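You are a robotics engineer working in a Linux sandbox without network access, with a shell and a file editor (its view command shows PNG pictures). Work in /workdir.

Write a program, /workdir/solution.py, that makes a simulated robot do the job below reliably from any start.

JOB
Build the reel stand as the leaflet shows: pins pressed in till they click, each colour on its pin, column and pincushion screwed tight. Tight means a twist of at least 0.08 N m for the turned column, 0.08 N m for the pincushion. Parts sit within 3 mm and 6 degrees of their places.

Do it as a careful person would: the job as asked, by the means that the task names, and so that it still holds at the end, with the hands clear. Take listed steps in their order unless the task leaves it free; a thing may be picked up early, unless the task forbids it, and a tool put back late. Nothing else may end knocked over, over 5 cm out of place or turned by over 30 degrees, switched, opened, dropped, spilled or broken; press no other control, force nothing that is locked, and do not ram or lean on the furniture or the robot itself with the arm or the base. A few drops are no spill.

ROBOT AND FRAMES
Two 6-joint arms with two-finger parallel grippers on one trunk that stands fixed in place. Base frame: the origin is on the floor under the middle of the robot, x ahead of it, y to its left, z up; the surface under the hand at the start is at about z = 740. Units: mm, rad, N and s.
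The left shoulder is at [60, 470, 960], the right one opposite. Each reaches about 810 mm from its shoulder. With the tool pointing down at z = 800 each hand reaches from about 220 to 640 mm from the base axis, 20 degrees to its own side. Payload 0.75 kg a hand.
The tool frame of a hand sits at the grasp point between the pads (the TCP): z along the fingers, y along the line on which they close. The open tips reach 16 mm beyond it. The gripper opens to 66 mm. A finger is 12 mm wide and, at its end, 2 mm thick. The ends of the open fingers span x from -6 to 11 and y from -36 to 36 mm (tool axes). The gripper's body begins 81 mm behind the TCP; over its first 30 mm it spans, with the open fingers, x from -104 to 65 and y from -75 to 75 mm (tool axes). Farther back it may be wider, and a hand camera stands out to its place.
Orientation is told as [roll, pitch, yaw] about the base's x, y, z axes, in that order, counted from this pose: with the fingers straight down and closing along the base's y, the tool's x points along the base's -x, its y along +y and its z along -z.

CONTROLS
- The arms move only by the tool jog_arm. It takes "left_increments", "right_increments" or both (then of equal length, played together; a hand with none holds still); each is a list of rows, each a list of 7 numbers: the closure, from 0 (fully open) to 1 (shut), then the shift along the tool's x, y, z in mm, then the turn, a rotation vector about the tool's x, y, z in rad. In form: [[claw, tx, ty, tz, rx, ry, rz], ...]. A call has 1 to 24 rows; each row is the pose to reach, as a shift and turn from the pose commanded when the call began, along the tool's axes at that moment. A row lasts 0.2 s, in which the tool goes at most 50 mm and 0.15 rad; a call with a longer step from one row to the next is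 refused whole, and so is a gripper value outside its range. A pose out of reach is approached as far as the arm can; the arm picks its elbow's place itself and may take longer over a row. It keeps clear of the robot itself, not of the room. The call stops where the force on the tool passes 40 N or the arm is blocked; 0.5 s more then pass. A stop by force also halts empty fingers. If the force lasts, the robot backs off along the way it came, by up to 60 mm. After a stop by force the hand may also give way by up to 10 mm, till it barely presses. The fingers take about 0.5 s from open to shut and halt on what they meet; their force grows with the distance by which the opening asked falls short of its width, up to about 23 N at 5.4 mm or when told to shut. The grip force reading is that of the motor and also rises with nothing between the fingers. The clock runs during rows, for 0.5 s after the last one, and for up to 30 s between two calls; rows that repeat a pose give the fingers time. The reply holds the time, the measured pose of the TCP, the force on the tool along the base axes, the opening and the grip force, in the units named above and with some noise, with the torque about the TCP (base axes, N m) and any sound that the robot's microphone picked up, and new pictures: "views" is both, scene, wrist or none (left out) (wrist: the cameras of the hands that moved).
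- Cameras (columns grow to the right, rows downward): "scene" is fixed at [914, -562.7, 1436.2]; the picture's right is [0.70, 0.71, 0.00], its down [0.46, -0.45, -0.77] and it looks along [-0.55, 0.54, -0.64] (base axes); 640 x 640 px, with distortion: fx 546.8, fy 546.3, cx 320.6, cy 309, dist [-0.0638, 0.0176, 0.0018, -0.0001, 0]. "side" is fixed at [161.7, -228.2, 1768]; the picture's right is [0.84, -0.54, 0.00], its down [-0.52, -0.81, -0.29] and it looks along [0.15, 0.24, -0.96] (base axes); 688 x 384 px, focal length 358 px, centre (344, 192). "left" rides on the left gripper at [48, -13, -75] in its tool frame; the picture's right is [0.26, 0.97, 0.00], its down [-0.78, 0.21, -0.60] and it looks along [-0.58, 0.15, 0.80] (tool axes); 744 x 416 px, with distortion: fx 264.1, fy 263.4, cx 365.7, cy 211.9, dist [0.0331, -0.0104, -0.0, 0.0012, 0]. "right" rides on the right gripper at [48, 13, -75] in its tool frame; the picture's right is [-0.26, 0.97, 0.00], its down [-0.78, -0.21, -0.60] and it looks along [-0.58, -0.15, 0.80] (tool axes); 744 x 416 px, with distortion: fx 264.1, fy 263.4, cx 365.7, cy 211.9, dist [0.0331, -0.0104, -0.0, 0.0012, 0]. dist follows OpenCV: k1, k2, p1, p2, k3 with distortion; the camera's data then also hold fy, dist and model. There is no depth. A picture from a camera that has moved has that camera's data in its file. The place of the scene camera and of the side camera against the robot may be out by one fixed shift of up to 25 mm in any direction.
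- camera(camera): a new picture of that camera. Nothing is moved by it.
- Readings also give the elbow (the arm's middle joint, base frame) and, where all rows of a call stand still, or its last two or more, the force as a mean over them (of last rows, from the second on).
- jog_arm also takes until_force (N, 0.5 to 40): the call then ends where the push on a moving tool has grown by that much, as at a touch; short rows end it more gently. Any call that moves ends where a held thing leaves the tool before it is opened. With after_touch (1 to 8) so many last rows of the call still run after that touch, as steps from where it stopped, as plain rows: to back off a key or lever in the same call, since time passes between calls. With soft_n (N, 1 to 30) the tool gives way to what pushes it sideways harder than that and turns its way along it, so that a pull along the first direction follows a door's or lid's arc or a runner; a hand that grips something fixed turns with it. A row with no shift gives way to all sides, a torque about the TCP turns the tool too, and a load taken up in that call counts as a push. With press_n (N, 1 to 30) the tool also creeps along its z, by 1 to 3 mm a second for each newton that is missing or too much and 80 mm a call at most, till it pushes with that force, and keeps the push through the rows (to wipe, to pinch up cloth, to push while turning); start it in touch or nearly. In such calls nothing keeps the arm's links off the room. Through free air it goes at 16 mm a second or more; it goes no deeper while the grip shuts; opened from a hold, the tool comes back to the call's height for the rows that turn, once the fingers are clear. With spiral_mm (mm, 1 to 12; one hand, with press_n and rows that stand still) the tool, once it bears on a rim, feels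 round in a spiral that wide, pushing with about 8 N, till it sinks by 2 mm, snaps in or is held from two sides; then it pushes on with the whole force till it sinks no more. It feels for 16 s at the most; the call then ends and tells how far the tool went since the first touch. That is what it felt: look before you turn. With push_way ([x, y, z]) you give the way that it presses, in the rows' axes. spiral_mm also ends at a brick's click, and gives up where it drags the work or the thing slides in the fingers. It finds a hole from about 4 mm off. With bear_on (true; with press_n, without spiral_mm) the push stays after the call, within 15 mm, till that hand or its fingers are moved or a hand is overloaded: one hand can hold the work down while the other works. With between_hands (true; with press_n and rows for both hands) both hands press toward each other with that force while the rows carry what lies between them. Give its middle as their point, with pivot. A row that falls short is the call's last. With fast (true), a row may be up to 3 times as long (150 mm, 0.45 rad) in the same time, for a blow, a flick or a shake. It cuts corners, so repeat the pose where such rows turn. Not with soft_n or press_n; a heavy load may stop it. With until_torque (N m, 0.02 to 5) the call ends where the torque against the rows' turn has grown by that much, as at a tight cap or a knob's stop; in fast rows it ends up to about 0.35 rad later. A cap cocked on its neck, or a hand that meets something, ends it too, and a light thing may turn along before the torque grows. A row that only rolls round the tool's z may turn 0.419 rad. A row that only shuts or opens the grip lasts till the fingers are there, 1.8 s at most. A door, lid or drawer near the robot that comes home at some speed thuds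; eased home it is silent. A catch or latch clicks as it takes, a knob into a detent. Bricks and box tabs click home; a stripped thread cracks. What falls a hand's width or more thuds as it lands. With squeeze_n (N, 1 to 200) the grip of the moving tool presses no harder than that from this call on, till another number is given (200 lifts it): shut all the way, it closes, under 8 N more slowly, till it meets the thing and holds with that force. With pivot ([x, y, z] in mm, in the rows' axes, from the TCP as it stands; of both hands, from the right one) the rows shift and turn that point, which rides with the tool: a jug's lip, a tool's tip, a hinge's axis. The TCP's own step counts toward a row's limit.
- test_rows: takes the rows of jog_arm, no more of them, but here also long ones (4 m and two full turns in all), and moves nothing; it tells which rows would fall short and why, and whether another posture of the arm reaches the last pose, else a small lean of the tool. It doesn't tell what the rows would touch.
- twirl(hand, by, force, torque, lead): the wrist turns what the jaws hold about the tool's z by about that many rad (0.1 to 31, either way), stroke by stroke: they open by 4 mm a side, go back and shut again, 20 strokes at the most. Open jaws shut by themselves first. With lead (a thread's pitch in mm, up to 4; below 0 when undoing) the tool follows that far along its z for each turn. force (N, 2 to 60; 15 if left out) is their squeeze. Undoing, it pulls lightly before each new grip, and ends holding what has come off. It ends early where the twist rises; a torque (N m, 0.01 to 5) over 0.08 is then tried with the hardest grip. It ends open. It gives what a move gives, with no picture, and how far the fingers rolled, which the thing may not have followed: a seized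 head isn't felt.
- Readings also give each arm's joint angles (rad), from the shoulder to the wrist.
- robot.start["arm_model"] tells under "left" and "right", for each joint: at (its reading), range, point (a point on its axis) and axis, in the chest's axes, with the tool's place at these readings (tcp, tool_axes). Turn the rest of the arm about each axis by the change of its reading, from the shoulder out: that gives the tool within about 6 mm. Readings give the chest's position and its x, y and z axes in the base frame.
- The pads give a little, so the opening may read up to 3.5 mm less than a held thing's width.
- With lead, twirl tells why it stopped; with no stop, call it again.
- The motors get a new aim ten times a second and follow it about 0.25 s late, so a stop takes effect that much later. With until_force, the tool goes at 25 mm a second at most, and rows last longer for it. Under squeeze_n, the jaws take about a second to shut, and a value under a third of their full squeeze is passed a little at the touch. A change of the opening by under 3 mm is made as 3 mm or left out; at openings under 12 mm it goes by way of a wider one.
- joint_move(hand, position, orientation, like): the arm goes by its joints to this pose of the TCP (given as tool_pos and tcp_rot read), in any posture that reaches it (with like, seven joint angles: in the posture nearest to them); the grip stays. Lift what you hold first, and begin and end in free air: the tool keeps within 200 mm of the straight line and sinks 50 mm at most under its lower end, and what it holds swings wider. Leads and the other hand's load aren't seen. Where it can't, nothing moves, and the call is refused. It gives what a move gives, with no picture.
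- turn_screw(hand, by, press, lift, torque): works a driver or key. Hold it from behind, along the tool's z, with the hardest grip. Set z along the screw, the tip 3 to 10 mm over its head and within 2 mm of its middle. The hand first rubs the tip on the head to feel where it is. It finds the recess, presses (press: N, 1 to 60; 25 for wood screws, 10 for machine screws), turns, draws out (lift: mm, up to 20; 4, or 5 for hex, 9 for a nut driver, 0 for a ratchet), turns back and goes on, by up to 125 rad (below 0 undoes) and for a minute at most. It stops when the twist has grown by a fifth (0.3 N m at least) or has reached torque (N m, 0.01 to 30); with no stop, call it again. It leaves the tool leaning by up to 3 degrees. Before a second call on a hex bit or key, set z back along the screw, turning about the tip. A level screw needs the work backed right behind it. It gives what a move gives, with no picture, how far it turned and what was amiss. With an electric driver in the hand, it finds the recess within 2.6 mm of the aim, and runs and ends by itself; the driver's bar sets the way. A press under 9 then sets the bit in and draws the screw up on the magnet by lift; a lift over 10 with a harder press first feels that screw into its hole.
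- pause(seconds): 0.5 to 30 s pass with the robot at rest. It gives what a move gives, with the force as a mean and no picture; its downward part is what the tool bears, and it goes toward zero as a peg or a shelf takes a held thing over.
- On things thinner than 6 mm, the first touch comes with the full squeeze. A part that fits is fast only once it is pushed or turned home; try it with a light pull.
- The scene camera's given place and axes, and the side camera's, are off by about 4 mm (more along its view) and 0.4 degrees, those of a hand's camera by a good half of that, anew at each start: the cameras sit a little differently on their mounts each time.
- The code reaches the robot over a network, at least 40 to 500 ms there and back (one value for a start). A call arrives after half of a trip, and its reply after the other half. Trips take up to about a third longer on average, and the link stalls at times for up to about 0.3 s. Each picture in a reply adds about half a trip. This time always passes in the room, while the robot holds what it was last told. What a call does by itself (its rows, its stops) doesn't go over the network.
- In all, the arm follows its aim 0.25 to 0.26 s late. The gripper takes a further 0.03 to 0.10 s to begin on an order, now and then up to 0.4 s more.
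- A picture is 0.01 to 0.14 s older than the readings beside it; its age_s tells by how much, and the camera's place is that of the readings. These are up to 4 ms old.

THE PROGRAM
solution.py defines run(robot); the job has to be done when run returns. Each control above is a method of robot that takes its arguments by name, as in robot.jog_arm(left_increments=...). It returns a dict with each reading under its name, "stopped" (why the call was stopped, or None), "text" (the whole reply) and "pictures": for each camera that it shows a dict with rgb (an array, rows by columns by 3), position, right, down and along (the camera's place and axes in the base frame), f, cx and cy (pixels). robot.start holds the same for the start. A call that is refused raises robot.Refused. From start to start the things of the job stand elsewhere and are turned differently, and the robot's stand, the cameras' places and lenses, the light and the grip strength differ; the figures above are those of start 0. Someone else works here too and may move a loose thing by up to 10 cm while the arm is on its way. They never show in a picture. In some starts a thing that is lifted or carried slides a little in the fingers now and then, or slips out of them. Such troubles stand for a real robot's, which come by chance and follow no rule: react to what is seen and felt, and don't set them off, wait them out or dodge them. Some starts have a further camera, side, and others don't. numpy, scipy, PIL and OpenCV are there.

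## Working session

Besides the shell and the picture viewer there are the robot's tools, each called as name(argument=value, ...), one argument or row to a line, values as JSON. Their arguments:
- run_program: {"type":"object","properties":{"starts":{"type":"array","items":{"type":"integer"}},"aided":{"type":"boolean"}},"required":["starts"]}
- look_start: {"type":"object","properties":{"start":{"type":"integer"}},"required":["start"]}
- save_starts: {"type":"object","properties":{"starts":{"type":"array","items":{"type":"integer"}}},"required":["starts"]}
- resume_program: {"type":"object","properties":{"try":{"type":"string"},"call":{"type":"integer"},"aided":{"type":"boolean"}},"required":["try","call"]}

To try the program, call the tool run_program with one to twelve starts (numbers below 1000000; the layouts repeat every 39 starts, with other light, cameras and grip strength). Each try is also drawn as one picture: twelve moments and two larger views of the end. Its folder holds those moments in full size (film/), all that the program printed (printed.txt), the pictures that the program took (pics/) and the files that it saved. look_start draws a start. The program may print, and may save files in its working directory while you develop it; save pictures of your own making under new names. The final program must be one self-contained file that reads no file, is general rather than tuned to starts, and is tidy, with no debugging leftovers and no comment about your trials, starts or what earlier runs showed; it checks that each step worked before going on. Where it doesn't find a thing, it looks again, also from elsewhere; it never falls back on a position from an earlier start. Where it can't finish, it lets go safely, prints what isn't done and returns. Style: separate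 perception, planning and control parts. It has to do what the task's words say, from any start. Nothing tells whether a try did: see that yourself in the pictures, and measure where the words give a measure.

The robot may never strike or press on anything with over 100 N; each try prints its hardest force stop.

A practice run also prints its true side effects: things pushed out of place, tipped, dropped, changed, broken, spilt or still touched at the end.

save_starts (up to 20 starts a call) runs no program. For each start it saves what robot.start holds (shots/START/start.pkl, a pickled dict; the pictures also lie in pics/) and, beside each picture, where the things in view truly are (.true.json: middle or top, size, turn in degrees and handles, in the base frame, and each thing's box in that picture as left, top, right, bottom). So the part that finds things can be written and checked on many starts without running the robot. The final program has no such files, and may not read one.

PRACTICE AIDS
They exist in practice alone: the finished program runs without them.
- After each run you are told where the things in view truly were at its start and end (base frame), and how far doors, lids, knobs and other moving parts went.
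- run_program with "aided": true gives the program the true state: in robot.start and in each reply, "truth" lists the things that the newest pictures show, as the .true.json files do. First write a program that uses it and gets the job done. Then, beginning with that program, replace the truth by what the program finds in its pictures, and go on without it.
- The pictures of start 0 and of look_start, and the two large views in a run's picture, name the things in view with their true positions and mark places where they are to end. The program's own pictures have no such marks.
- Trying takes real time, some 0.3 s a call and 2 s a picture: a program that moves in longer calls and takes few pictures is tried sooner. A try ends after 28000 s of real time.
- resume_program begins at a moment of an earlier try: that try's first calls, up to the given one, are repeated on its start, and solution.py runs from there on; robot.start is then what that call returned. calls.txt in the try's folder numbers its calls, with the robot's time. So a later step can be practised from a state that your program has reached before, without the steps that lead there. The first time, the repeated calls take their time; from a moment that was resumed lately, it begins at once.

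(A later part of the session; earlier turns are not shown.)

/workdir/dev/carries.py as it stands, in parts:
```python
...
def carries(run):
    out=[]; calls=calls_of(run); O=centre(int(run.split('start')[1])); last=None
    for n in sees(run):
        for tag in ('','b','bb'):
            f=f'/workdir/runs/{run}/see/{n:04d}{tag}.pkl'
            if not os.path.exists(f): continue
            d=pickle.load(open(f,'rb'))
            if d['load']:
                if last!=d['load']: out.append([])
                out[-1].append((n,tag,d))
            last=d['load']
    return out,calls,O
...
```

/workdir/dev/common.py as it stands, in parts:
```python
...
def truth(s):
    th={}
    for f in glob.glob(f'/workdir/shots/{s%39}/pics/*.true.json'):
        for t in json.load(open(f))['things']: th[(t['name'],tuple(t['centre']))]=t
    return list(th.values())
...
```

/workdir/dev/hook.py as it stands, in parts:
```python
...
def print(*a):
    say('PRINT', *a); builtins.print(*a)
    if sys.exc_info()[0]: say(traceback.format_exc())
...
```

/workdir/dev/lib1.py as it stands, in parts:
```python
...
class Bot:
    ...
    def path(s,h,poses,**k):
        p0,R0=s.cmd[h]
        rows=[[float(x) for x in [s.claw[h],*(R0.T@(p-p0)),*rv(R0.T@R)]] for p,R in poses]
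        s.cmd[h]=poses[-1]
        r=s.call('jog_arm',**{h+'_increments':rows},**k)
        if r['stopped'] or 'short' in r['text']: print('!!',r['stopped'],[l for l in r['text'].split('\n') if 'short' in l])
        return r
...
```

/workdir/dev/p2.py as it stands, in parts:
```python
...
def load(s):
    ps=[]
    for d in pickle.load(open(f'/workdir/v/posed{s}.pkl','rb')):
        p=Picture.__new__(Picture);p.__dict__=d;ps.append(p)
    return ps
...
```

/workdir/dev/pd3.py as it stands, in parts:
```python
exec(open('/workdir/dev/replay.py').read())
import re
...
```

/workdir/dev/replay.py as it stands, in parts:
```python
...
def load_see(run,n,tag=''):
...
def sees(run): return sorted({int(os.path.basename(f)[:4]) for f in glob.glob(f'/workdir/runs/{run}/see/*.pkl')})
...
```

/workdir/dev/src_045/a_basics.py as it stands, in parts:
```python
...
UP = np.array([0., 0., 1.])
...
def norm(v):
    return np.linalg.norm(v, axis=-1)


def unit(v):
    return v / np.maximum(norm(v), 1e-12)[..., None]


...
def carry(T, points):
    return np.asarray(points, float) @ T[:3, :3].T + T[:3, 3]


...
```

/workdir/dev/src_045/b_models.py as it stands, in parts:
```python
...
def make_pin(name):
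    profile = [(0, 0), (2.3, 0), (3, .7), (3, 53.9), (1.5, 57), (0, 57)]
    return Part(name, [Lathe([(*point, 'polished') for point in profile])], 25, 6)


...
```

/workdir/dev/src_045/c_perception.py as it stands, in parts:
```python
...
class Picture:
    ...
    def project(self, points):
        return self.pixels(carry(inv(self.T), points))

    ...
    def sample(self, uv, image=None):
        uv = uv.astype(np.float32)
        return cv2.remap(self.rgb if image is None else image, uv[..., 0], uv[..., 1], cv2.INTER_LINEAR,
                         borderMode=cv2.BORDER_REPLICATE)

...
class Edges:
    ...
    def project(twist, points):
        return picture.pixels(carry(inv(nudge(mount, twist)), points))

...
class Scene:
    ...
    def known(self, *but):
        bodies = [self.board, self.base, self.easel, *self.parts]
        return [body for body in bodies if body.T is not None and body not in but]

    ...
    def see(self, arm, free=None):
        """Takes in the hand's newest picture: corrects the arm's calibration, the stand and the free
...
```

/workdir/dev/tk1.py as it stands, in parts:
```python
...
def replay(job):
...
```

View /tmp/slip388.png

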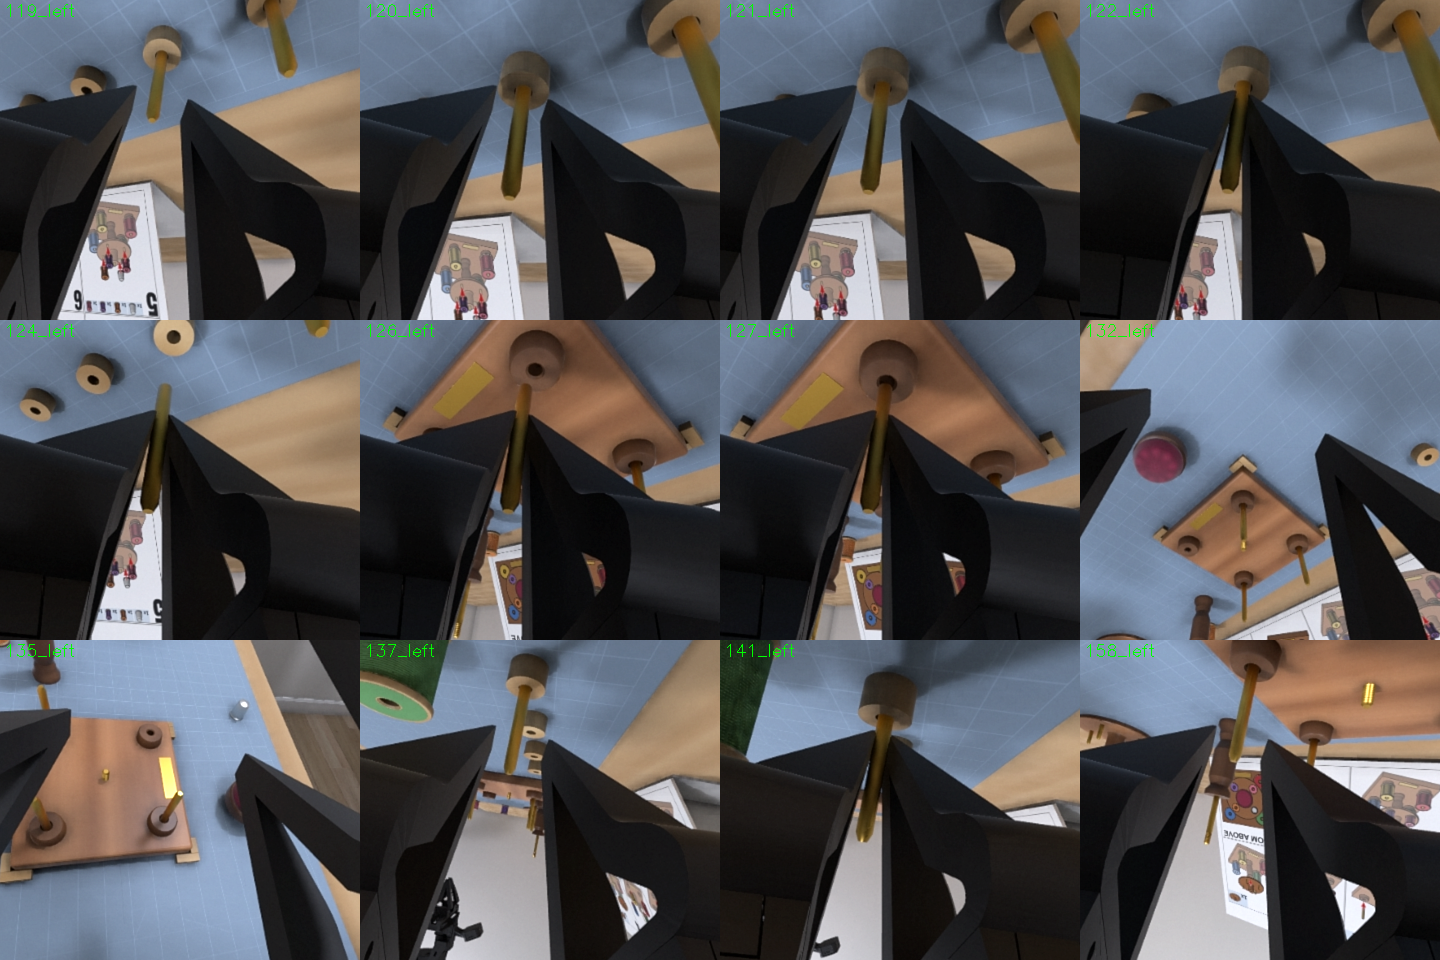

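View /workdir/runs/045_start390/film.png

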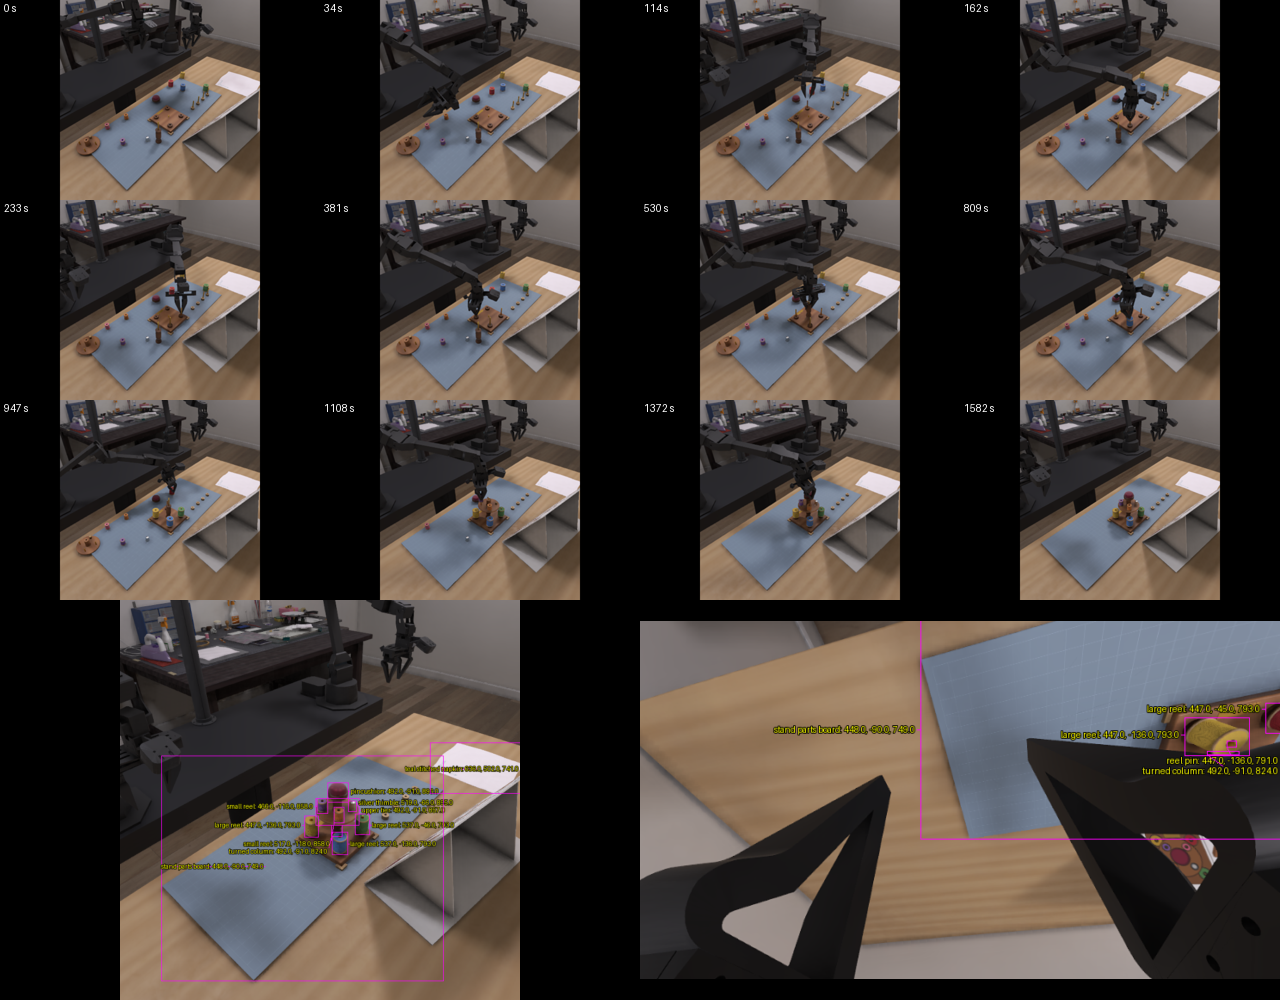

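```bash
cd /workdir; grep -l "The reel stand is built\|Not done" runs/*/printed.txt | wc -l; grep -H "left the tool\|slipped out" runs/*/printed.txt | grep -v "^runs/04[34]" | cut -c1-190; echo; grep -H -B3 "left the tool" runs/0[0-4]*/dev.log 2>/dev/null | grep -v "^runs/04[34]" | grep -v '^--' | cut -c1-200 | head -60
```

```text
101
runs/017_start47/printed.txt:upper tier: the right arm was stopped: stopped in row 7 (right hand): the held thing left the tool; the commanded pose is now the measured one
runs/017_start56/printed.txt:pincushion: the right arm was stopped: stopped in row 14 (right hand): the held thing left the tool; the commanded pose is now the measured one
runs/017_start56/printed.txt:pincushion: the right arm was stopped: stopped in row 22 (right hand): the held thing left the tool; the commanded pose is now the measured one
runs/017_start56/printed.txt:pincushion: the right arm was stopped: stopped in row 14 (right hand): the held thing left the tool; the commanded pose is now the measured one
runs/021_start199/printed.txt:upper tier: the right arm was stopped: stopped in row 7 (right hand): the held thing left the tool; the commanded pose is now the measured one
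runs/035_start323/printed.txt:green reel: the left arm was stopped: stopped in row 11 (left hand): the held thing left the tool; the commanded pose is now the measured one
runs/035_start333/printed.txt:upper tier: the right arm was stopped: stopped in row 6 (right hand): the held thing left the tool; the commanded pose is now the measured one
runs/045_start388/printed.txt:pin for the yellow reel: the left arm was stopped: stopped in row 6 (left hand): the held thing left the tool; the commanded pose is now the measured one

runs/010_start0/dev.log-seen miss [0.77 0.24 9.59] F [1.4, -0.88, 8.24] open 4.8 23.4
runs/010_start0/dev.log-F14 miss [0.7  1.69 9.98] F [-0.15, 0.47, 13.17] open 4.8 23.2
runs/010_start0/dev.log-F18 miss [-5.8  11.52 -3.92] F [-0.1, 0.4, 12.69] open 4.8 22.7
runs/010_start0/dev.log:#30 jog_arm stopped in row 3 (left hand): the held thing left the tool; the commanded pose is now the measured one ['stopped in row 3 (left hand): the held thing left the tool;
runs/010_start0/dev.log-seen miss [-0.23  0.27  0.17] F [0.37, -0.31, 7.73] open 4.8 23.3
runs/010_start0/dev.log-F14 miss [-1.9   2.24 -1.54] F [1.1, -1.66, 11.46] open 4.8 22.9
runs/010_start0/dev.log-F18 miss [-3.01  3.96 -3.71] F [2.56, -2.95, 12.77] open 4.8 22.8
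runs/010_start0/dev.log:#53 jog_arm stopped in row 3 (left hand): the held thing left the tool; the commanded pose is now the measured one ['stopped in row 3 (left hand): the held thing left the tool;
runs/017_start47/dev.log-#102 see r q0.64 n281 tool[0.1 0.  0.2] base[-0.6  0.5] | upper tier q0.61 n255 d[-0.1 -0.1 -0.1] [ 0.  -0.   0.1] z0.4 err[ 0.2 -0.6  0.2] tilt 0/0 yaw -153/117
runs/017_start47/dev.log-#103 see r q0.46 n243 tool[-0. -0.  0.] base[-0.6  0.5] | upper tier q0.39 n215 d[-0.4  0.   0.2] [-0.6  0.  -1.3] z0.5 err[ 0.7 -0.3  0.3] tilt 0/0 yaw -151/123
runs/017_start47/dev.log-#104 t362 r err[-1.1 -0.4 -1.9] F[ 5  3 -3] open19.6
runs/017_start47/dev.log:#105 jog_arm !!! stopped in row 7 (right hand): the held thing left the tool; the commanded pose is now the measured one None
runs/017_start47/dev.log:PRINT upper tier: the right arm was stopped: stopped in row 7 (right hand): the held thing left the tool; the commanded pose is now the measured one
runs/017_start47/dev.log-    ~~~~~~~~~^^^^^^^^^^^^^^^^^^^^^^^^^^^^^^^^^^^^^^^^^^^^^^^^^^^^^^^^^^^^^^^^^^^^^^^^^^^^^
runs/017_start47/dev.log-  File "solution.py", line 1411, in send
runs/017_start47/dev.log-    raise Trouble(f'the {self.name} arm was stopped: {self.reply["stopped"]}')
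runs/017_start47/dev.log:<run_path>.Trouble: the right arm was stopped: stopped in row 7 (right hand): the held thing left the tool; the commanded pose is now the measured one
runs/017_start56/dev.log-#338 see r q0.67 n402 tool[ 0.1 -0.2 -0.1] base[-0.9 -0.8] | pincushion q0.30 n175 d[ 0.1  0.1 -0.4] [-0. -0. -0.] z128.7 err[-1.7  1.6 -1.3] tilt 3/0 yaw -165/156
runs/017_start56/dev.log-#339 t980 r err[ 0.  -0.9  0.2] F[0 0 3] open61.8
runs/017_start56/dev.log-#339 see r q0.70 n410 tool[-0.2  0.1 -0.1] base[-0.8 -0.8] | pincushion q0.38 n183 d[ 0.2  0.1 -0.1] [-0.1 -0.1  0. ] z128.6 err[-1.5  1.8 -1.4] tilt 3/0 yaw -165/156
runs/017_start56/dev.log:#341 jog_arm !!! stopped in row 14 (right hand): the held thing left the tool; the commanded pose is now the measured one None
runs/017_start56/dev.log:PRINT pincushion: the right arm was stopped: stopped in row 14 (right hand): the held thing left the tool; the commanded pose is now the measured one
runs/017_start56/dev.log-    ~~~~~~~~~^^^^^^^^^^^^^^^^^^^^^^^^^^^^^^^^^^^^^^^^^^^^^^^^^^^^^^^^^^^^^^^^^^^^^^^^^^^^^
runs/017_start56/dev.log-  File "solution.py", line 1411, in send
runs/017_start56/dev.log-    raise Trouble(f'the {self.name} arm was stopped: {self.reply["stopped"]}')
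runs/017_start56/dev.log:<run_path>.Trouble: the right arm was stopped: stopped in row 14 (right hand): the held thing left the tool; the commanded pose is now the measured one
runs/017_start56/dev.log-#345 see r q0.73 n377 tool[0.  0.3 0.4] base[-0.5 -0.3] | pincushion q0.38 n127 d[-0.2 -0.  -1.1] [ 0.1 -0.1  0. ] z127.5 err[-1.7  1.7 -2.5] tilt 3/0 yaw -165/161
runs/017_start56/dev.log-#346 t999 r err[ 0.1  1.3 -0.2] F[1 0 2] open61.0
runs/017_start56/dev.log-#346 see r q0.65 n392 tool[ 0.3 -0.3 -0.1] base[-0.7 -0.1] | pincushion q0.34 n183 d[-0.2 -0.   0.8] [ 0.  -0.2  0. ] z128.3 err[-2.   1.7 -1.7] tilt 3/0 yaw -165/161
runs/017_start56/dev.log:#348 jog_arm !!! stopped in row 22 (right hand): the held thing left the tool; the commanded pose is now the measured one None
runs/017_start56/dev.log:PRINT pincushion: the right arm was stopped: stopped in row 22 (right hand): the held thing left the tool; the commanded pose is now the measured one
runs/017_start56/dev.log-    ~~~~~~~~~^^^^^^^^^^^^^^^^^^^^^^^^^^^^^^^^^^^^^^^^^^^^^^^^^^^^^^^^^^^^^^^^^^^^^^^^^^^^^
runs/017_start56/dev.log-  File "solution.py", line 1411, in send
runs/017_start56/dev.log-    raise Trouble(f'the {self.name} arm was stopped: {self.reply["stopped"]}')
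runs/017_start56/dev.log:<run_path>.Trouble: the right arm was stopped: stopped in row 22 (right hand): the held thing left the tool; the commanded pose is now the measured one
runs/017_start56/dev.log-#353 t1021 r err[0.4 1.2 1.7] F[0 0 2] open61.5
runs/017_start56/dev.log-#353 see r q0.50 n388 tool[-0.3 -0.4  0.2] base[0.7 0.3] | pincushion q0.09 n182 d[ 0.1 -0.1  0.6] [0.1 0.1 0. ] z130.1 err[ 2.4  1.1 -2.9] tilt 3/2 yaw -164/156
runs/017_start56/dev.log-support pincushion 0.39
runs/017_start56/dev.log:#355 jog_arm !!! stopped in row 14 (right hand): the held thing left the tool; the commanded pose is now the measured one None
runs/017_start56/dev.log:PRINT pincushion: the right arm was stopped: stopped in row 14 (right hand): the held thing left the tool; the commanded pose is now the measured one
runs/017_start56/dev.log-    ~~~~~~~~~^^^^^^^^^^^^^^^^^^^^^^^^^^^^^^^^^^^^^^^^^^^^^^^^^^^^^^^^^^^^^^^^^^^^^^^^^^^^^
runs/017_start56/dev.log-  File "solution.py", line 1411, in send
runs/017_start56/dev.log-    raise Trouble(f'the {self.name} arm was stopped: {self.reply["stopped"]}')
runs/017_start56/dev.log:<run_path>.Trouble: the right arm was stopped: stopped in row 14 (right hand): the held thing left the tool; the commanded pose is now the measured one
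runs/021_start199/dev.log-#381 see r q0.65 n291 tool[-0.1  0.2  0.1] base[-0.6 -0.2] | upper tier q0.59 n247 d[-0.1 -0.1 -0.1] [-0.   0.1 -0. ] z0.4 err[ 0.3 -0.   0.2] tilt 0/0 yaw 178/88
runs/021_start199/dev.log-#382 see r q0.40 n277 tool[-0.1 -0.2 -0.4] base[-0.6 -0.2] | upper tier q0.29 n234 d[0.1 0.  0. ] [ 0.2 -0.3 -0.1] z0.5 err[-0.2 -0.6  0.3] tilt 0/0 yaw 178/82
runs/021_start199/dev.log-#383 t993 pick r err[-2.7 -0.8 -2.9] F[ 0  1 -3] open19.5
runs/021_start199/dev.log:#384 jog_arm !!! stopped in row 7 (right hand): the held thing left the tool; the commanded pose is now the measured one None
runs/021_start199/dev.log:PRINT upper tier: the right arm was stopped: stopped in row 7 (right hand): the held thing left the tool; the commanded pose is now the measured one
runs/021_start199/dev.log-    ~~~~~~~~~^^^^^^^^^^^^^^^^^^^^^^^^^^^^^^^^^^^^^^^^^^^^^^^^^^^^^^^^^^^^^^^^^^^^^^^^^^^^^
runs/021_start199/dev.log-  File "solution.py", line 1572, in send
runs/021_start199/dev.log-    raise Trouble(f'the {self.name} arm was stopped: {self.reply["stopped"] or "out of reach"}')
runs/021_start199/dev.log:<run_path>.Trouble: the right arm was stopped: stopped in row 7 (right hand): the held thing left the tool; the commanded pose is now the measured one
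```

```bash
cd /workdir && for s in 370 371 374 375 376 377; do echo "=== $s"; grep -E "TRUTH|PRINT|find pin|search pin|settle|DROP|RESULT" runs/044_start$s/dev.log | grep -vE "\[ *50\. +(315|260|205|150)\. +2[78]" | cut -c1-130 | head -24; done
```

```text
=== 370
search pincushion 0.46
>> find pincushion [-121.93   94.28   19.97] err[ 0.1  0.3 -0. ] tilt 0/0 yaw 0/81 2.0s
search pink reel 0.48
>> find pink reel [-130.52 -392.41    7.91] err[-0.5 -0.4 -0.1] tilt 0/0 yaw 0/-73 3.0s
DROP pin 4 at [ 57. 138.  80.]
PRINT pin: it slipped out
TRUTH reel pin [58. 91. 12.] tilt 71 yaw -123
search pin 4 0.35
>> find pin 4 [58.   91.42  3.  ] err[ 0.   0.4 -9. ] tilt 90/71 yaw 90/-123 1.4s
settle pin 4 0.08
PRINT pin: the pin 4 is not where it was
TRUTH reel pin [58. 91. 12.] tilt 71 yaw -123
search pin 4 0.39
>> find pin 4 [64.15 89.44  3.  ] err[ 6.2 -1.6 -9. ] tilt 90/71 yaw 105/-123 1.3s
TRUTH reel pin [ 45. -45.  45.] tilt 0 yaw -141
TRUTH reel pin [58. 91. 12.] tilt 71 yaw -130
RESULT pin 0.15 True 2
=== 371
search pincushion 0.46
>> find pincushion [-123.76   77.15   19.97] err[ 0.2  0.2 -0. ] tilt 0/0 yaw -0/88 2.0s
search pink reel 0.51
>> find pink reel [ -19.89 -233.8    13.92] err[ 0.1  0.2 -0.1] tilt 0/0 yaw 0/-28 3.0s
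DROP pin 4 at [67. 84. 59.]
PRINT pin: it slipped out
TRUTH reel pin [66. 55. 19.] tilt 90 yaw -177
search pin 4 0.38
>> find pin 4 [64.04 55.42 18.  ] err[-2.   0.4 -1. ] tilt 90/90 yaw 94/-177 1.4s
TRUTH reel pin [ 45. -45.  45.] tilt 0 yaw -158
TRUTH reel pin [66. 55. 19.] tilt 90 yaw -177
RESULT pin 0.25 True 1
=== 374
search pincushion 0.51
>> find pincushion [-114.74  162.21   20.03] err[0.3 0.2 0. ] tilt 0/0 yaw -0/-75 2.0s
search pink reel 0.49
>> find pink reel [-166.72 -216.87   13.97] err[ 0.3  0.1 -0. ] tilt 0/0 yaw -0/-32 3.1s
DROP pin 3 at [ 18. 133.  75.]
PRINT pin: it slipped out
TRUTH reel pin [-43. 128.   3.] tilt 90 yaw 136
search pin 3 0.44
>> find pin 3 [-42.41 127.59   3.  ] err[ 0.6 -0.4  0. ] tilt 90/90 yaw 45/136 1.3s
settle pin 3 0.69
settle pin 3 0.69
settle pin 3 0.66
settle pin 3 0.70
settle pin 3 0.65
settle pin 3 0.69
settle pin 3 0.63
PRINT pin: the pin 3 does not get to its place
TRUTH reel pin [-101.  101.    3.] tilt 90 yaw 90
settle pin 3 0.69
settle pin 3 0.50
TRUTH reel pin [ 44. -46.  45.] tilt 0 yaw -138
RESULT pin 0.55 True 2
=== 375
search pincushion 0.51
>> find pincushion [-103.05  149.32   20.06] err[-0.1  0.3  0.1] tilt 0/0 yaw -0/-132 2.0s
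search pink reel 0.44
>> find pink reel [-160.68 -339.88   13.92] err[ 0.3  0.1 -0.1] tilt 0/0 yaw -0/168 3.1s
DROP pin 2 at [-8. 80. 73.]
PRINT pin: it slipped out
TRUTH reel pin [ 4. 15. 19.] tilt 90 yaw -39
search pin 2 0.40
>> find pin 2 [ 3.65 13.54 18.  ] err[-0.4 -1.5 -1. ] tilt 90/90 yaw 53/-39 1.4s
settle pin 2 0.29
settle pin 2 0.36
PRINT pin: the pin 2 is not where it was
TRUTH reel pin [ 45. -42.  29.] tilt 90 yaw 87
search pin 2 0.42
>> find pin 2 [ 43.42 -38.    18.  ] err[ -1.6   4.  -11. ] tilt 90/90 yaw 0/87 1.3s
TRUTH reel pin [ 45. -45.  45.] tilt 0 yaw -135
TRUTH reel pin [ 50. -27.  19.] tilt 90 yaw -116
RESULT pin 0.65 True 2
=== 376
search pincushion 0.44
>> find pincushion [-135.3   161.43   19.99] err[ 0.7  0.4 -0. ] tilt 0/0 yaw 0/71 2.1s
search pink reel 0.48
>> find pink reel [-174.9  -284.05   13.92] err[ 0.1 -0.  -0.1] tilt 0/0 yaw 0/-136 3.0s
DROP pin 4 at [ 42. 169.  81.]
PRINT pin: it slipped out
TRUTH reel pin [ 17. 147.   3.] tilt 90 yaw -56
search pin 4 0.43
>> find pin 4 [ 17.52 147.68   3.  ] err[0.5 0.7 0. ] tilt 90/90 yaw 34/-56 1.4s
settle pin 4 0.63
settle pin 4 0.68
settle pin 4 0.64
settle pin 4 0.66
settle pin 4 0.65
PRINT pin: the fingers missed the pin 4
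TRUTH reel pin [ 21. 142.   3.] tilt 90 yaw 130
search pin 4 0.45
>> find pin 4 [ 19.56 141.62   3.  ] err[-1.4 -0.4  0. ] tilt 90/90 yaw 41/130 1.3s
settle pin 4 0.61
settle pin 4 0.70
PRINT pin: the fingers missed the pin 4
TRUTH reel pin [ 28. 136.   3.] tilt 90 yaw 151
search pin 4 0.45
>> find pin 4 [ 27.71 135.5    3.  ] err[-0.3 -0.5  0. ] tilt 90/90 yaw 60/151 1.4s
=== 377
search pincushion 0.45
>> find pincushion [-122.92    7.26   19.96] err[ 0.1  0.3 -0. ] tilt 0/0 yaw -0/-111 2.0s
search pink reel 0.55
>> find pink reel [ -77.32 -399.68    5.19] err[-0.3  0.3  0.2] tilt 90/90 yaw -87/-173 3.0s
DROP pin 4 at [12. 97. 62.]
PRINT pin: it slipped out
TRUTH reel pin [-105.  109.    3.] tilt 90 yaw -29
search pin 4 0.44
>> find pin 4 [-104.29  107.5     3.  ] err[ 0.7 -1.5  0. ] tilt 90/90 yaw 60/-29 1.4s
settle pin 4 0.69
settle pin 4 0.69
settle pin 4 0.56
settle pin 4 0.70
settle pin 4 0.61
settle pin 4 0.69
settle pin 4 0.61
PRINT pin: the pin 4 does not get to its place
TRUTH reel pin [ -25. -298.    3.] tilt 90 yaw 0
settle pin 4 0.69
settle pin 4 0.59
TRUTH reel pin [ 45. -45.  45.] tilt 0 yaw 161
RESULT pin 0.3 True 2
```

```bash
cd /workdir && for s in 374 377; do echo "=== $s"; sed -n '/DROP/,$p' runs/044_start$s/dev.log | grep -E "TRUTH|PRINT|find pin|search pin|settle|DROP|RESULT|>> plan|track_pin|sink" | grep -vE "\[ *50\. +(315|260|205|150)\. +2[78]" | cut -c1-120 | head -64; done
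```

```text
=== 374
DROP pin 3 at [ 18. 133.  75.]
PRINT pin: it slipped out
TRUTH reel pin [-43. 128.   3.] tilt 90 yaw 136
search pin 3 0.44
>> find pin 3 [-42.41 127.59   3.  ] err[ 0.6 -0.4  0. ] tilt 90/90 yaw 45/136 1.3s
>> plan pin 1 cost 4.7 left pitch 15 to [-45.11  44.35  16.09] 1.2s
>> plan pin 2 cost 4.6 left pitch 15 to [-45.11  44.35  16.09] 1.3s
>> plan pin 3 cost 7.9 left pitch 5 to [-71.5 100.    3. ] 1.6s
>> plan pin 4 cost 4.6 left pitch 15 to [-45.11  44.35  16.09] 1.3s
>> plan pin 3 cost 7.9 left pitch 5 to [-71.5 100.    3. ] 1.4s
settle pin 3 0.69
>> plan pin 3 cost 7.9 left pitch 2 to [-71.5 100.    3. ] 2.2s
settle pin 3 0.69
track_pin touched False d[0. 0. 0.] 0.0 err[ 0.4  0.7 -0.3] tilt 89/90 yaw -149/136
>> plan_put cost 0.1 pitch -1 arc 0 0.0s
track_pin touched False d[0. 0. 0.] 0.0 err[ 0.7 -0.2 -0.1] tilt 90/91 yaw -136/91
track_pin touched False d[0. 0. 0.] 0.0 err[ 0.8  0.1 -0.2] tilt 90/91 yaw 100/91
#38 t154 sink l err[-0.8  1.3  0.2] F[-3  5  3] open4.5
#39 t156 sink l err[-0.2  0.6  2.5] F[-6  7  6] open4.5
>> sink pin 3 miss[-0.82  1.32 -0.53] entry 0.0 0.0s
>> plan pin 3 cost 5.7 right pitch -40 to [ 46.56 -46.3   16.04] 0.9s
settle pin 3 0.66
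>> plan pin 3 cost 8.0 left pitch 5 to [-71.5 100.    3. ] 1.4s
settle pin 3 0.70
>> plan pin 3 cost 5.9 right pitch -42 to [ 44.87 -45.47  16.04] 0.9s
settle pin 3 0.65
>> plan pin 3 cost 8.0 left pitch 5 to [-71.5 100.    3. ] 1.4s
settle pin 3 0.69
>> plan pin 3 cost 5.9 right pitch -42 to [ 44.85 -45.59  16.05] 0.7s
settle pin 3 0.63
PRINT pin: the pin 3 does not get to its place
TRUTH reel pin [-101.  101.    3.] tilt 90 yaw 90
>> plan pin 1 cost 4.7 left pitch 15 to [-45.31  43.91  16.03] 1.0s
>> plan pin 2 cost 4.6 left pitch 15 to [-45.31  43.91  16.03] 1.1s
>> plan pin 3 cost 8.2 left pitch 7 to [-71.5 100.    3. ] 1.4s
>> plan pin 4 cost 4.6 left pitch 15 to [-45.31  43.91  16.03] 1.2s
>> plan pin 3 cost 8.2 left pitch 7 to [-71.5 100.    3. ] 1.5s
settle pin 3 0.69
>> plan pin 3 cost 6.0 right pitch 52 to [ 44.89 -45.5   16.06] 0.7s
settle pin 3 0.50
track_pin touched False d[0. 0. 0.] 0.0 err[-0.  -0.1  0.4] tilt 90/90 yaw 120/90
>> plan_put cost 2.5 pitch -40 arc 0 0.0s
track_pin touched False d[0. 0. 0.] 0.0 err[-0.2  0.4 -0. ] tilt 1/1 yaw -0/-135
track_pin touched False d[0. 0. 0.] 0.0 err[ 0.1 -0.1  0.5] tilt 0/1 yaw 0/-135
#82 t330 sink r err[-0.1  0.   1. ] F[-1 -3  4] open4.5
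#83 t332 sink r err[-0.2 -0.3  1.1] F[-1 -2  1] open4.5
#84 t334 sink r err[-0.  -0.6  0.5] F[ 0 -2  2] open4.5
#85 t336 sink r err[ 0.7 -0.   2.2] F[-2 -2  4] open4.5
#86 t338 sink r err[1.1 0.1 5.1] F[-4 -2  6] open4.5
>> sink pin 3 miss[ 0.81 -0.09  1.84] entry 8.6 0.1s
TRUTH reel pin [ 44. -46.  45.] tilt 0 yaw -138
RESULT pin 0.55 True 2
=== 377
DROP pin 4 at [12. 97. 62.]
PRINT pin: it slipped out
TRUTH reel pin [-105.  109.    3.] tilt 90 yaw -29
search pin 4 0.44
>> find pin 4 [-104.29  107.5     3.  ] err[ 0.7 -1.5  0. ] tilt 90/90 yaw 60/-29 1.4s
>> plan pin 1 cost 5.6 left pitch 30 to [-45.03  44.65  16.12] 0.9s
>> plan pin 2 cost 5.5 left pitch 30 to [-45.03  44.65  16.12] 0.8s
>> plan pin 3 cost 5.5 left pitch 30 to [-45.03  44.65  16.12] 0.7s
>> plan pin 4 cost 8.2 left pitch -25 to [-45.03  44.65  16.12] 1.0s
>> plan pin 4 cost 8.2 left pitch -25 to [-45.03  44.65  16.12] 1.0s
settle pin 4 0.69
>> plan pin 4 cost 8.0 right pitch 16 to [ -20.  -271.5    3. ] 2.3s
settle pin 4 0.69
track_pin touched False d[0. 0. 0.] 0.0 err[ 0.5 -0.5  0.2] tilt 89/90 yaw -104/-29
>> plan_put cost 0.2 pitch 15 arc 0 0.0s
track_pin touched False d[0. 0. 0.] 0.0 err[-0.9 -1.1  0.8] tilt 90/91 yaw -154/1
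track_pin touched False d[0. 0. 0.] 0.0 err[ 0.  -0.8 -0.1] tilt 90/91 yaw -37/1
#38 t157 sink r err[-0.   0.6  0.5] F[-2 -1  1] open4.6
#39 t159 sink r err[0.1 0.7 3. ] F[-5 -1  7] open4.6
>> sink pin 4 miss[ 0.09  0.63 -0.03] entry 0.0 0.0s
>> plan pin 4 cost 5.6 right pitch -40 to [ 45.79 -44.36  16.2 ] 0.6s
settle pin 4 0.56
>> plan pin 4 cost 7.8 right pitch 1 to [ -40.15 -279.85    3.  ] 2.2s
settle pin 4 0.70
>> plan pin 4 cost 5.5 right pitch -33 to [ 44.85 -44.71  16.19] 0.7s
settle pin 4 0.61
>> plan pin 4 cost 7.8 right pitch -0 to [ -40.15 -279.85    3.  ] 2.4s
settle pin 4 0.69
>> plan pin 4 cost 5.5 right pitch -39 to [ 44.74 -44.64  16.19] 0.6s
settle pin 4 0.61
PRINT pin: the pin 4 does not get to its place
TRUTH reel pin [ -25. -298.    3.] tilt 90 yaw 0
>> plan pin 1 cost 5.5 left pitch 30 to [-45.23  45.39  16.17] 0.8s
>> plan pin 2 cost 5.5 left pitch 30 to [-45.23  45.39  16.17] 0.8s
>> plan pin 3 cost 5.5 left pitch 30 to [-45.23  45.39  16.17] 0.8s
>> plan pin 4 cost 7.9 right pitch 0 to [ -40.15 -279.85    3.  ] 2.4s
>> plan pin 4 cost 7.9 right pitch 0 to [ -40.15 -279.85    3.  ] 2.3s
settle pin 4 0.69
>> plan pin 4 cost 6.0 right pitch 48 to [ 44.75 -44.57  16.18] 0.6s
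settle pin 4 0.59
track_pin touched False d[0. 0. 0.] 0.0 err[-0.2  1.5 -0.7] tilt 90/90 yaw -39/0
>> plan_put cost 2.5 pitch -40 arc 0 0.0s
track_pin touched False d[0. 0. 0.] 0.0 err[ 0.4 -0.3 -2. ] tilt 1/1 yaw -15/151
track_pin touched False d[0. 0. 0.] 0.0 err[-0.1 -0.3 -2.1] tilt 0/1 yaw -15/151
#70 t279 sink r err[ 0.3 -1.2 -1.3] F[-3 -4  1] open4.6
#71 t281 sink r err[ 0.6 -0.8 -0.5] F[-1 -1  1] open4.6
#72 t283 sink r err[ 0.9 -0.5  0.7] F[-2 -1  2] open4.6
#73 t285 sink r err[ 0.7 -0.2  0.3] F[ 0 -1  1] open4.6
#74 t287 sink r err[ 0.7 -0.1  2.6] F[-2 -3  3] open4.6
>> sink pin 4 miss[ 0.7  -0.15 -0.78] entry 8.6 0.0s
TRUTH reel pin [ 45. -45.  45.] tilt 0 yaw 161
RESULT pin 0.3 True 2
```

```bash
cd /workdir && sed -n '/DROP/,$p' runs/044_start376/dev.log | grep -vE "^  |Traceback|Trouble|\[ *50\. +(315|260|205|150)\. +2[78]" | cut -c1-210 | sed -n 8,64p; cat dev/hook.py | head -120
```

```text
#26 t93 travel l err[-0.6  1.3 -2.6] F[-1  0 -1] open65.9
#26 see l q0.88 n430 tool[ 0.3 -0.4 -0. ] base[ 0.1 -0.4]
#28 t101 travel l err[-0.5 -0.9 -1.2] F[ 2 -1  2] open65.9
#28 see l q0.93 n534 tool[-0.8  0.8 -1.2] base[ 0.1 -0.3]
search pin 4 0.43
>> find pin 4 [ 17.52 147.68   3.  ] err[0.5 0.7 0. ] tilt 90/90 yaw 34/-56 1.4s
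>> plan pin 1 cost 5.7 left pitch 30 to [-44.94  44.67  16.07] 1.0s
>> plan pin 2 cost 5.7 left pitch 35 to [-44.94  44.67  16.07] 0.7s
>> plan pin 3 cost 5.7 left pitch 30 to [-44.94  44.67  16.07] 0.8s
>> plan pin 4 cost 14.3 left pitch -0 to [-146.5  100.     3. ] 1.3s
>> plan pin 4 cost 14.3 left pitch -0 to [-146.5  100.     3. ] 1.3s
#30 t118 travel l err[0.7 0.9 0.2] F[-1  0  1] open19.9
#30 see l q0.98 n318 tool[ 0.6 -0.  -0.2] base[-0.2 -0.9]
settle pin 4 0.63
#30 see l q0.97 n368 tool[ 0. -0. -0.] base[-0.2 -1. ] | pin 4 q0.94 n50 d[-0.   0.1  0.2] [ 0.2 -0.2  0.2] z3.6 err[0.6 0.2 0.1] tilt 91/90 yaw 42/-56
>> plan pin 4 cost 11.2 left pitch 20 to [-111.5  100.     3. ] 0.8s
#32 t127 travel l err[-0.3  3.2 -2.9] F[-6  7  0] open19.9
#32 see l q0.92 n127 tool[-0.2 -0.1  0.1] base[-0.  -0.5]
settle pin 4 0.68
#32 see l q0.91 n188 tool[0. 0. 0.] base[-0.  -0.4] | pin 4 q0.89 n61 d[-0.1 -0.1 -0. ] [-0.  0.  0.] z3.9 err[ 1.2  0.5 -0.1] tilt 92/90 yaw -136/-56
>> plan pin 4 cost 14.3 left pitch 2 to [-146.5  100.     3. ] 1.6s
#34 t138 travel l err[ 0.3 -1.   1.2] F[ 6 -5 -2] open19.9
#34 see l q0.98 n324 tool[ 0.1  0.1 -0. ] base[-0.2 -1. ]
settle pin 4 0.64
#34 see l q0.97 n372 tool[ 0. -0. -0.] base[-0.3 -1.1] | pin 4 q0.94 n48 d[-0.1  0.1  0.2] [ 0.1 -0.3  0.3] z3.5 err[0.6 0.2 0.1] tilt 91/90 yaw 22/-56
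>> plan pin 4 cost 11.1 left pitch 20 to [-111.5  100.     3. ] 0.7s
#36 t147 travel l err[-1.4  1.8 -2.2] F[-2  3  2] open19.9
#36 see l q0.95 n128 tool[0.4 0.2 0.3] base[-0.1 -0.6]
settle pin 4 0.66
#36 see l q0.93 n190 tool[0. 0. 0.] base[-0.1 -0.5] | pin 4 q0.91 n62 d[ 0.  0. -0.] [ 0. -0. -0.] z3.7 err[-0.1 -0.3  0.6] tilt 90/90 yaw 49/-56
>> plan pin 4 cost 14.1 left pitch 0 to [-146.5  100.     3. ] 1.4s
#38 t158 travel l err[-1.2 -0.3  0.8] F[ 3 -4 -2] open19.9
#38 see l q0.96 n326 tool[ 0.4 -0.   0. ] base[-0.2 -1. ]
settle pin 4 0.65
#38 see l q0.96 n377 tool[-0.  0.  0.] base[-0.2 -1.1] | pin 4 q0.93 n51 d[0.  0.1 0.1] [ 0.3 -0.3  0.3] z2.6 err[-0.3  0.   0.6] tilt 88/90 yaw -138/-56
#39 t161 approach l err[-0.4  2.2 -0.6] F[-5  4  3] open19.9
#39 see l q0.90 n353 tool[ 0.  -0.  -0.1] base[-0.1 -1.4] | pin 4 q0.67 n75 d[ 0.  -0.7 -0.7] [-0.8  0.8 -0.9] z1.9 err[ 0.  -1.  -0.7] tilt 89/90 yaw -145/-56
#40 t163 approach l err[-0.3  0.2 -0.8] F[-6  4  2] open19.9
#40 see l q0.90 n370 tool[-0.2  0.1 -0. ] base[-0.1 -1.4] | pin 4 q0.68 n77 d[ 0.  -0.3 -0.3] [-0.3  0.3 -0.3] z1.6 err[ 0.1 -1.4 -1.2] tilt 90/90 yaw -157/-56
#41 t165 approach l err[-0.2  0.1 -0.8] F[-5  5  2] open19.9
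#41 see l q0.90 n371 tool[0.1 0.  0. ] base[-0.1 -1.5] | pin 4 q0.69 n77 d[ 0.1 -0.1 -0.2] [-0.2  0.2 -0.2] z1.4 err[ 0.2 -1.6 -1.5] tilt 90/90 yaw 158/-56
PRINT pin: the fingers missed the pin 4

TRUTH reel pin [ 21. 142.   3.] tilt 90 yaw 130
CHECKPOINT 0043 call 43
========== pin t167 cpu59
#45 t171 retreat l err[ 0.9 -2.8  2.1] F[ 6 -5 -3] open14.1
#47 t177 travel l err[ 0.1  2.1 -0.8] F[-3  3  1] open65.9
#47 see l q0.91 n427 tool[-0.1  0.1 -0.1] base[ 0.2 -0.6]
#49 t184 travel l err[-1.1 -0.8  0.7] F[1 0 1] open65.9
#49 see l q0.91 n504 tool[-0.3  0.3 -0.8] base[-0.1 -0.3]
search pin 4 0.45
>> find pin 4 [ 19.56 141.62   3.  ] err[-1.4 -0.4  0. ] tilt 90/90 yaw 41/130 1.3s
>> plan pin 1 cost 5.7 left pitch 30 to [-45.1   44.74  16.06] 0.8s
>> plan pin 2 cost 5.7 left pitch 35 to [-45.1   44.74  16.06] 0.7s
>> plan pin 3 cost 5.7 left pitch 30 to [-45.1   44.74  16.06] 0.8s
>> plan pin 4 cost 15.1 left pitch 13 to [-111.5  100.     3. ] 1.1s


# ---- development hook
import pickle, os, sys, time, traceback, copy, builtins
np.set_printoptions(precision=2, suppress=True, linewidth=200)
_LOG = open('dev.log', 'w')
def say(*a):
    builtins.print(*a, file=_LOG, flush=True)
def print(*a):
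    say('PRINT', *a); builtins.print(*a)
    if sys.exc_info()[0]: say(traceback.format_exc())
class Proxy:
    def __init__(s, robot, n=0):
        s.r, s.start, s.Refused, s.n, s.things, s.origin = robot, robot.start, robot.Refused, n, [], None
        s.out = open('calls.pkl', 'wb'); s.note(robot.start); s.first = list(s.things)
    def note(s, r):
        if 'time' in r: s.last = r
        if r.get('truth'):
            t = r['truth']; s.things = t['things'] if isinstance(t, dict) else t
            s.watch()
            for t in s.things:
                if 'board' in t['name']: s.origin = np.array([t['centre'][0] + 45, t['centre'][1], 746])
    def watch(s):
        pass
    def __getattr__(s, name):
        def call(**k):
            if s.last['time'] > globals().get('TIME_CAP', 3000) or os.path.exists('/workdir/STOP'): raise KeyboardInterrupt('cap')
            r = getattr(s.r, name)(**k); s.n += 1; s.note(r)
            pickle.dump((s.n, name, k, {a: b for a, b in r.items() if a != 'pictures'}), s.out); s.out.flush()
            if r.get('stopped') or r.get('heard'): say(f'#{s.n} {name} !!!', r.get('stopped'), r.get('heard'))
            return r
        return call
    def __reduce__(s): return (type(None), ())
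PROXY = None
def START(): return int(os.getcwd().split('start')[-1].split('_')[0])
def true_name(part): return 'reel pin' if part.name.startswith('pin ') else ('large reel' if part.radius > 15 else 'small reel') if 'reel' in part.name else part.name
def true_of(part, things=None):
    ts = [t for t in things or PROXY.things if true_name(part) in t['name']]
    if not ts or PROXY.origin is None: return None
    t = min(ts, key=lambda t: norm(t['centre'] - PROXY.origin - (part.middle if part.T is not None else 0)))
    return t['centre'] - PROXY.origin, t['tilt'], t['yaw']
def versus(part):
    t = true_of(part)
    if t is None or part.T is None: return ''
    return f'err{(part.middle - t[0]).round(1)} tilt {np.degrees(np.arccos(np.clip(part.T[2, 2], -1, 1))):.0f}/{t[1]} yaw {np.degrees(np.arctan2(part.T[1, 0], part.T[0, 0])):.0f}/{t[2]:.0f}'
def overlay(picture, bodies):
    im = cv2.resize(np.clip(picture.rgb * 1.25, 0, 255).astype(np.uint8)[..., ::-1], None, fx=2, fy=2, interpolation=cv2.INTER_CUBIC)
    for u, v in Edges(picture, bodies).uv: cv2.circle(im, (int((2 * u + .5) * 16), int((2 * v + .5) * 16)), 14, (0, 255, 0), -1, cv2.LINE_AA, 4)
    return im
def snap(scene): return {b.name: (b.T, b.cov) for b in [scene.base, scene.easel] + scene.parts}
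_see = Scene.see
def see(self, arm, free=None):
    os.makedirs('see', exist_ok=True); t0 = time.process_time(); tag = f'see/{PROXY.n:04d}'
    while os.path.exists(tag + '.pkl'): tag += 'b'
    pickle.dump(dict(poses=snap(self), cal=arm.calibration.__dict__, q=arm.q, opening=arm.opening, name=arm.name, load=arm.load and arm.load.name, claw=arm.claw,
                     in_hand=arm.in_hand, free={p.name: c for p, c in (free or {}).items()}, fitted={p.name: h.name for p, h in self.holders.items()},
                     shot={a: b for a, b in arm.reply['pictures'][arm.name].items() if a != 'rgb'}), open(tag + '.pkl', 'wb'))
    tool, before = arm.tool, {p: p.T for p in free or {}}
    picture, r = _see(self, arm, free)
    o = f'#{PROXY.n} see {arm.name[0]} q{r.quality:.2f} n{sum(r.counts.values()):.0f} tool{twist_between(tool, arm.tool)[:3].round(1)} base{self.base.T[:2, 3].round(1)}'
    for p in free or {}:
        d = twist_between(before[p], p.T)
        o += f' | {p.name} q{r.qualities[p]:.2f} n{r.counts[p]:.0f} d{d[:3].round(1)} {np.degrees(d[3:]).round(1)} z{p.T[2, 3]:.1f} {versus(p)}'
    if arm.load: o += f' | held {versus(arm.load)}'
    if self.tier in self.holders: o += f' | tier{np.degrees(self.tier_turn):.1f} {versus(self.tier)[-7:]}'
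    say(o)
    return picture, r
Scene.see = see
_refit = refit
def refit(picture, bodies, part, guesses, margin):
    before = part.T; r = _refit(picture, bodies, part, guesses, margin)
    if r:
        d = twist_between(before, part.T); say(f'REFIT {sys._getframe(1).f_code.co_name} {part.name} d{d[:3].round(1)} {np.degrees(d[3:]).round(1)} {versus(part)}')
    return r
def others(): return ' '.join(f"{t['name'][-6:]}:{t['yaw']:.0f}" for t in PROXY.things if t['name'][-4:] in ('tier', 'foot', 'lumn', 'hion'))
_follow = Arm.follow
_MOVES = open('moves.pkl', 'wb')
def follow(self, path, look=False, **k):
    q0, trim = self.q, self.trim.copy()
    _follow(self, path, look, **k)
    who = sys._getframe(1)
    while who.f_code.co_name in ('glide', 'lower'): who = who.f_back
    who = who.f_code.co_name
    pickle.dump(dict(n=PROXY.n, name=self.name, q0=q0, path=np.array(path), aim=self.aim, q=self.q, trim=trim, kind=who, load=self.load and self.load.name), _MOVES); _MOVES.flush()
    more = f' twist{self.twist:.2f} {others()}' if who in ('stroke',) else ''
    say(f'#{PROXY.n} t{self.reply["time"]:.0f} {who} {self.name[0]} err{(self.tool - self.calibration.tool(path[-1]))[:3, 3].round(1)} F{np.round(self.reply[self.name + "_contact_force"]).astype(int)} open{self.opening}' + more)
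Arm.follow = follow
def traced(cls, name, tell):
    old = getattr(cls, name)
    def new(self, *a, **k):
        t0 = time.process_time(); r = old(self, *a, **k); say(f'>> {name}', tell(self, r, *a), f'{time.process_time() - t0:.1f}s'); return r
    setattr(cls, name, new)
traced(Handler, 'sink', lambda b, r, arm, place: f'{arm.load.name} miss{r} entry {place.entry:.1f}')
traced(Handler, 'line_up', lambda b, r, hold, place, off: f'miss{b.miss(hold.arm, place)} offset{off[:2]}')
traced(Handler, 'coax', lambda b, r, hold, place, miss: f'from {miss} to {r}')
traced(Handler, 'plan', lambda b, r, part, goal: f'{part.name} cost {r.cost:.1f} ' + (f'{r.arm.name} pitch {np.degrees(np.arcsin(-r.pick[2, 0])):.0f} to {r.place.T[:3, 3]}' if r.arm else ''))
traced(Handler, 'plan_put', lambda b, r, arm, place: f'cost {r.cost:.1f} pitch {np.degrees(np.arcsin(-r.tool[2, 0])):.0f} arc {np.degrees(r.arc):.0f}')
traced(Handler, 'find', lambda b, r, part: f'{part.name} {part.T is not None and part.middle} {versus(part)}')
_search, _settle = search, settle
def search(part, *a, **k):
    r = _search(part, *a, **k); say('search', part.name, f'{r[0]:.2f}'); return r
_search_pin = globals().get('search_pin')
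def search_pin(part, *a, **k):
    r = _search_pin(part, *a, **k); say('search', part.name, f'{r[0]:.2f}'); return r
def settle(part, *a, **k):
    r = _settle(part, *a, **k)
    if sys._getframe(1).f_code.co_name == 'reach_for': say('settle', part.name, f'{r[0]:.2f}')
    return r
_support = support
def support(picture, part, others):
    r = _support(picture, part, others)
    if sys._getframe(1).f_code.co_name in ('sight', '<listcomp>', 'inspect'): say('support', part.name, r and round(r, 2))
    return r
_track_pin = track_pin
def track_pin(picture, pin, touched):
    before = pin.T; _track_pin(picture, pin, touched); d = twist_between(before, pin.T)
    say(f'track_pin touched {touched} d{d[:3].round(1)} {np.degrees(norm(d[3:])):.1f} {versus(pin)}')
_rub = Arm.rub
def rub(arm, *forces):
    before = (arm.tool @ arm.in_hand)[:3, 3]; _rub(arm, *forces)
```

```bash
cd /workdir && cat > /tmp/pins.py <<'E'
exec(open('/workdir/dev/replay.py').read())
out=[]
for s in range(370,378):
    run=f'044_start{s}'
    for n in sees(run):
        for tag in ('','b'):
            f=f'/workdir/runs/{run}/see/{n:04d}{tag}.pkl'
            if not os.path.exists(f): continue
            d=pickle.load(open(f,'rb'))
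            fr=[k for k in d['free'] if k.startswith('pin ')]
            if fr and abs(d['poses'][fr[0]][0][2,2])<.5:
                sc,a,free=load_see(run,n,tag)
                p,r=sc.see(a,free); pin=sc.by[fr[0]]
                if not out: print([t for t in a.truth if 'pin' in t['name'].split()][:1] if isinstance(a.truth,list) else a.truth.keys())
                out.append((s,n,p,pin.T,sc))
pickle.dump([(s,n,dict(p.__dict__,fingers=p.fingers.T),T,snapd) for s,n,p,T,sc in out for snapd in [{b.name:b.T for b in sc.known()}]],open('/tmp/lying.pkl','wb'))
print(len(out))
ims=[]
pin=make_pin('p')
for s,n,p,T,sc in out:
    a,b=p.project(carry(T,[UP*0,UP*57])); u=unit(b-a); v=u[::-1]*[1,-1]; L=norm(b-a)
    x,y=np.meshgrid(np.linspace(-.15,1.15,380),np.linspace(-.13,.13,76))
    uv=a+L*(x[...,None]*u+y[...,None]*v)
    im=np.clip(p.sample(uv)*1.4,0,255).astype(np.uint8)[...,::-1].copy()
    cv2.putText(im,f'{len(ims)} {s}#{n} {np.degrees(np.arctan2(T[1,2],T[0,2])):.0f}',(2,12),0,.42,(0,255,0),1); ims.append(im)
while len(ims)%4: ims.append(0*ims[0])
cv2.imwrite('/tmp/lying.png',np.vstack([np.hstack(ims[i:i+4]) for i in range(0,len(ims),4)]))
E
python /tmp/pins.py
```

```text
[{'name': 'reel pin', 'centre': [493.0, 125.0, 774.0], 'size': [6.0, 6.0, 57.0], 'yaw': -90.0, 'tilt': 0, 'foot_top_z': [746.0, 803.0]}]
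66
```

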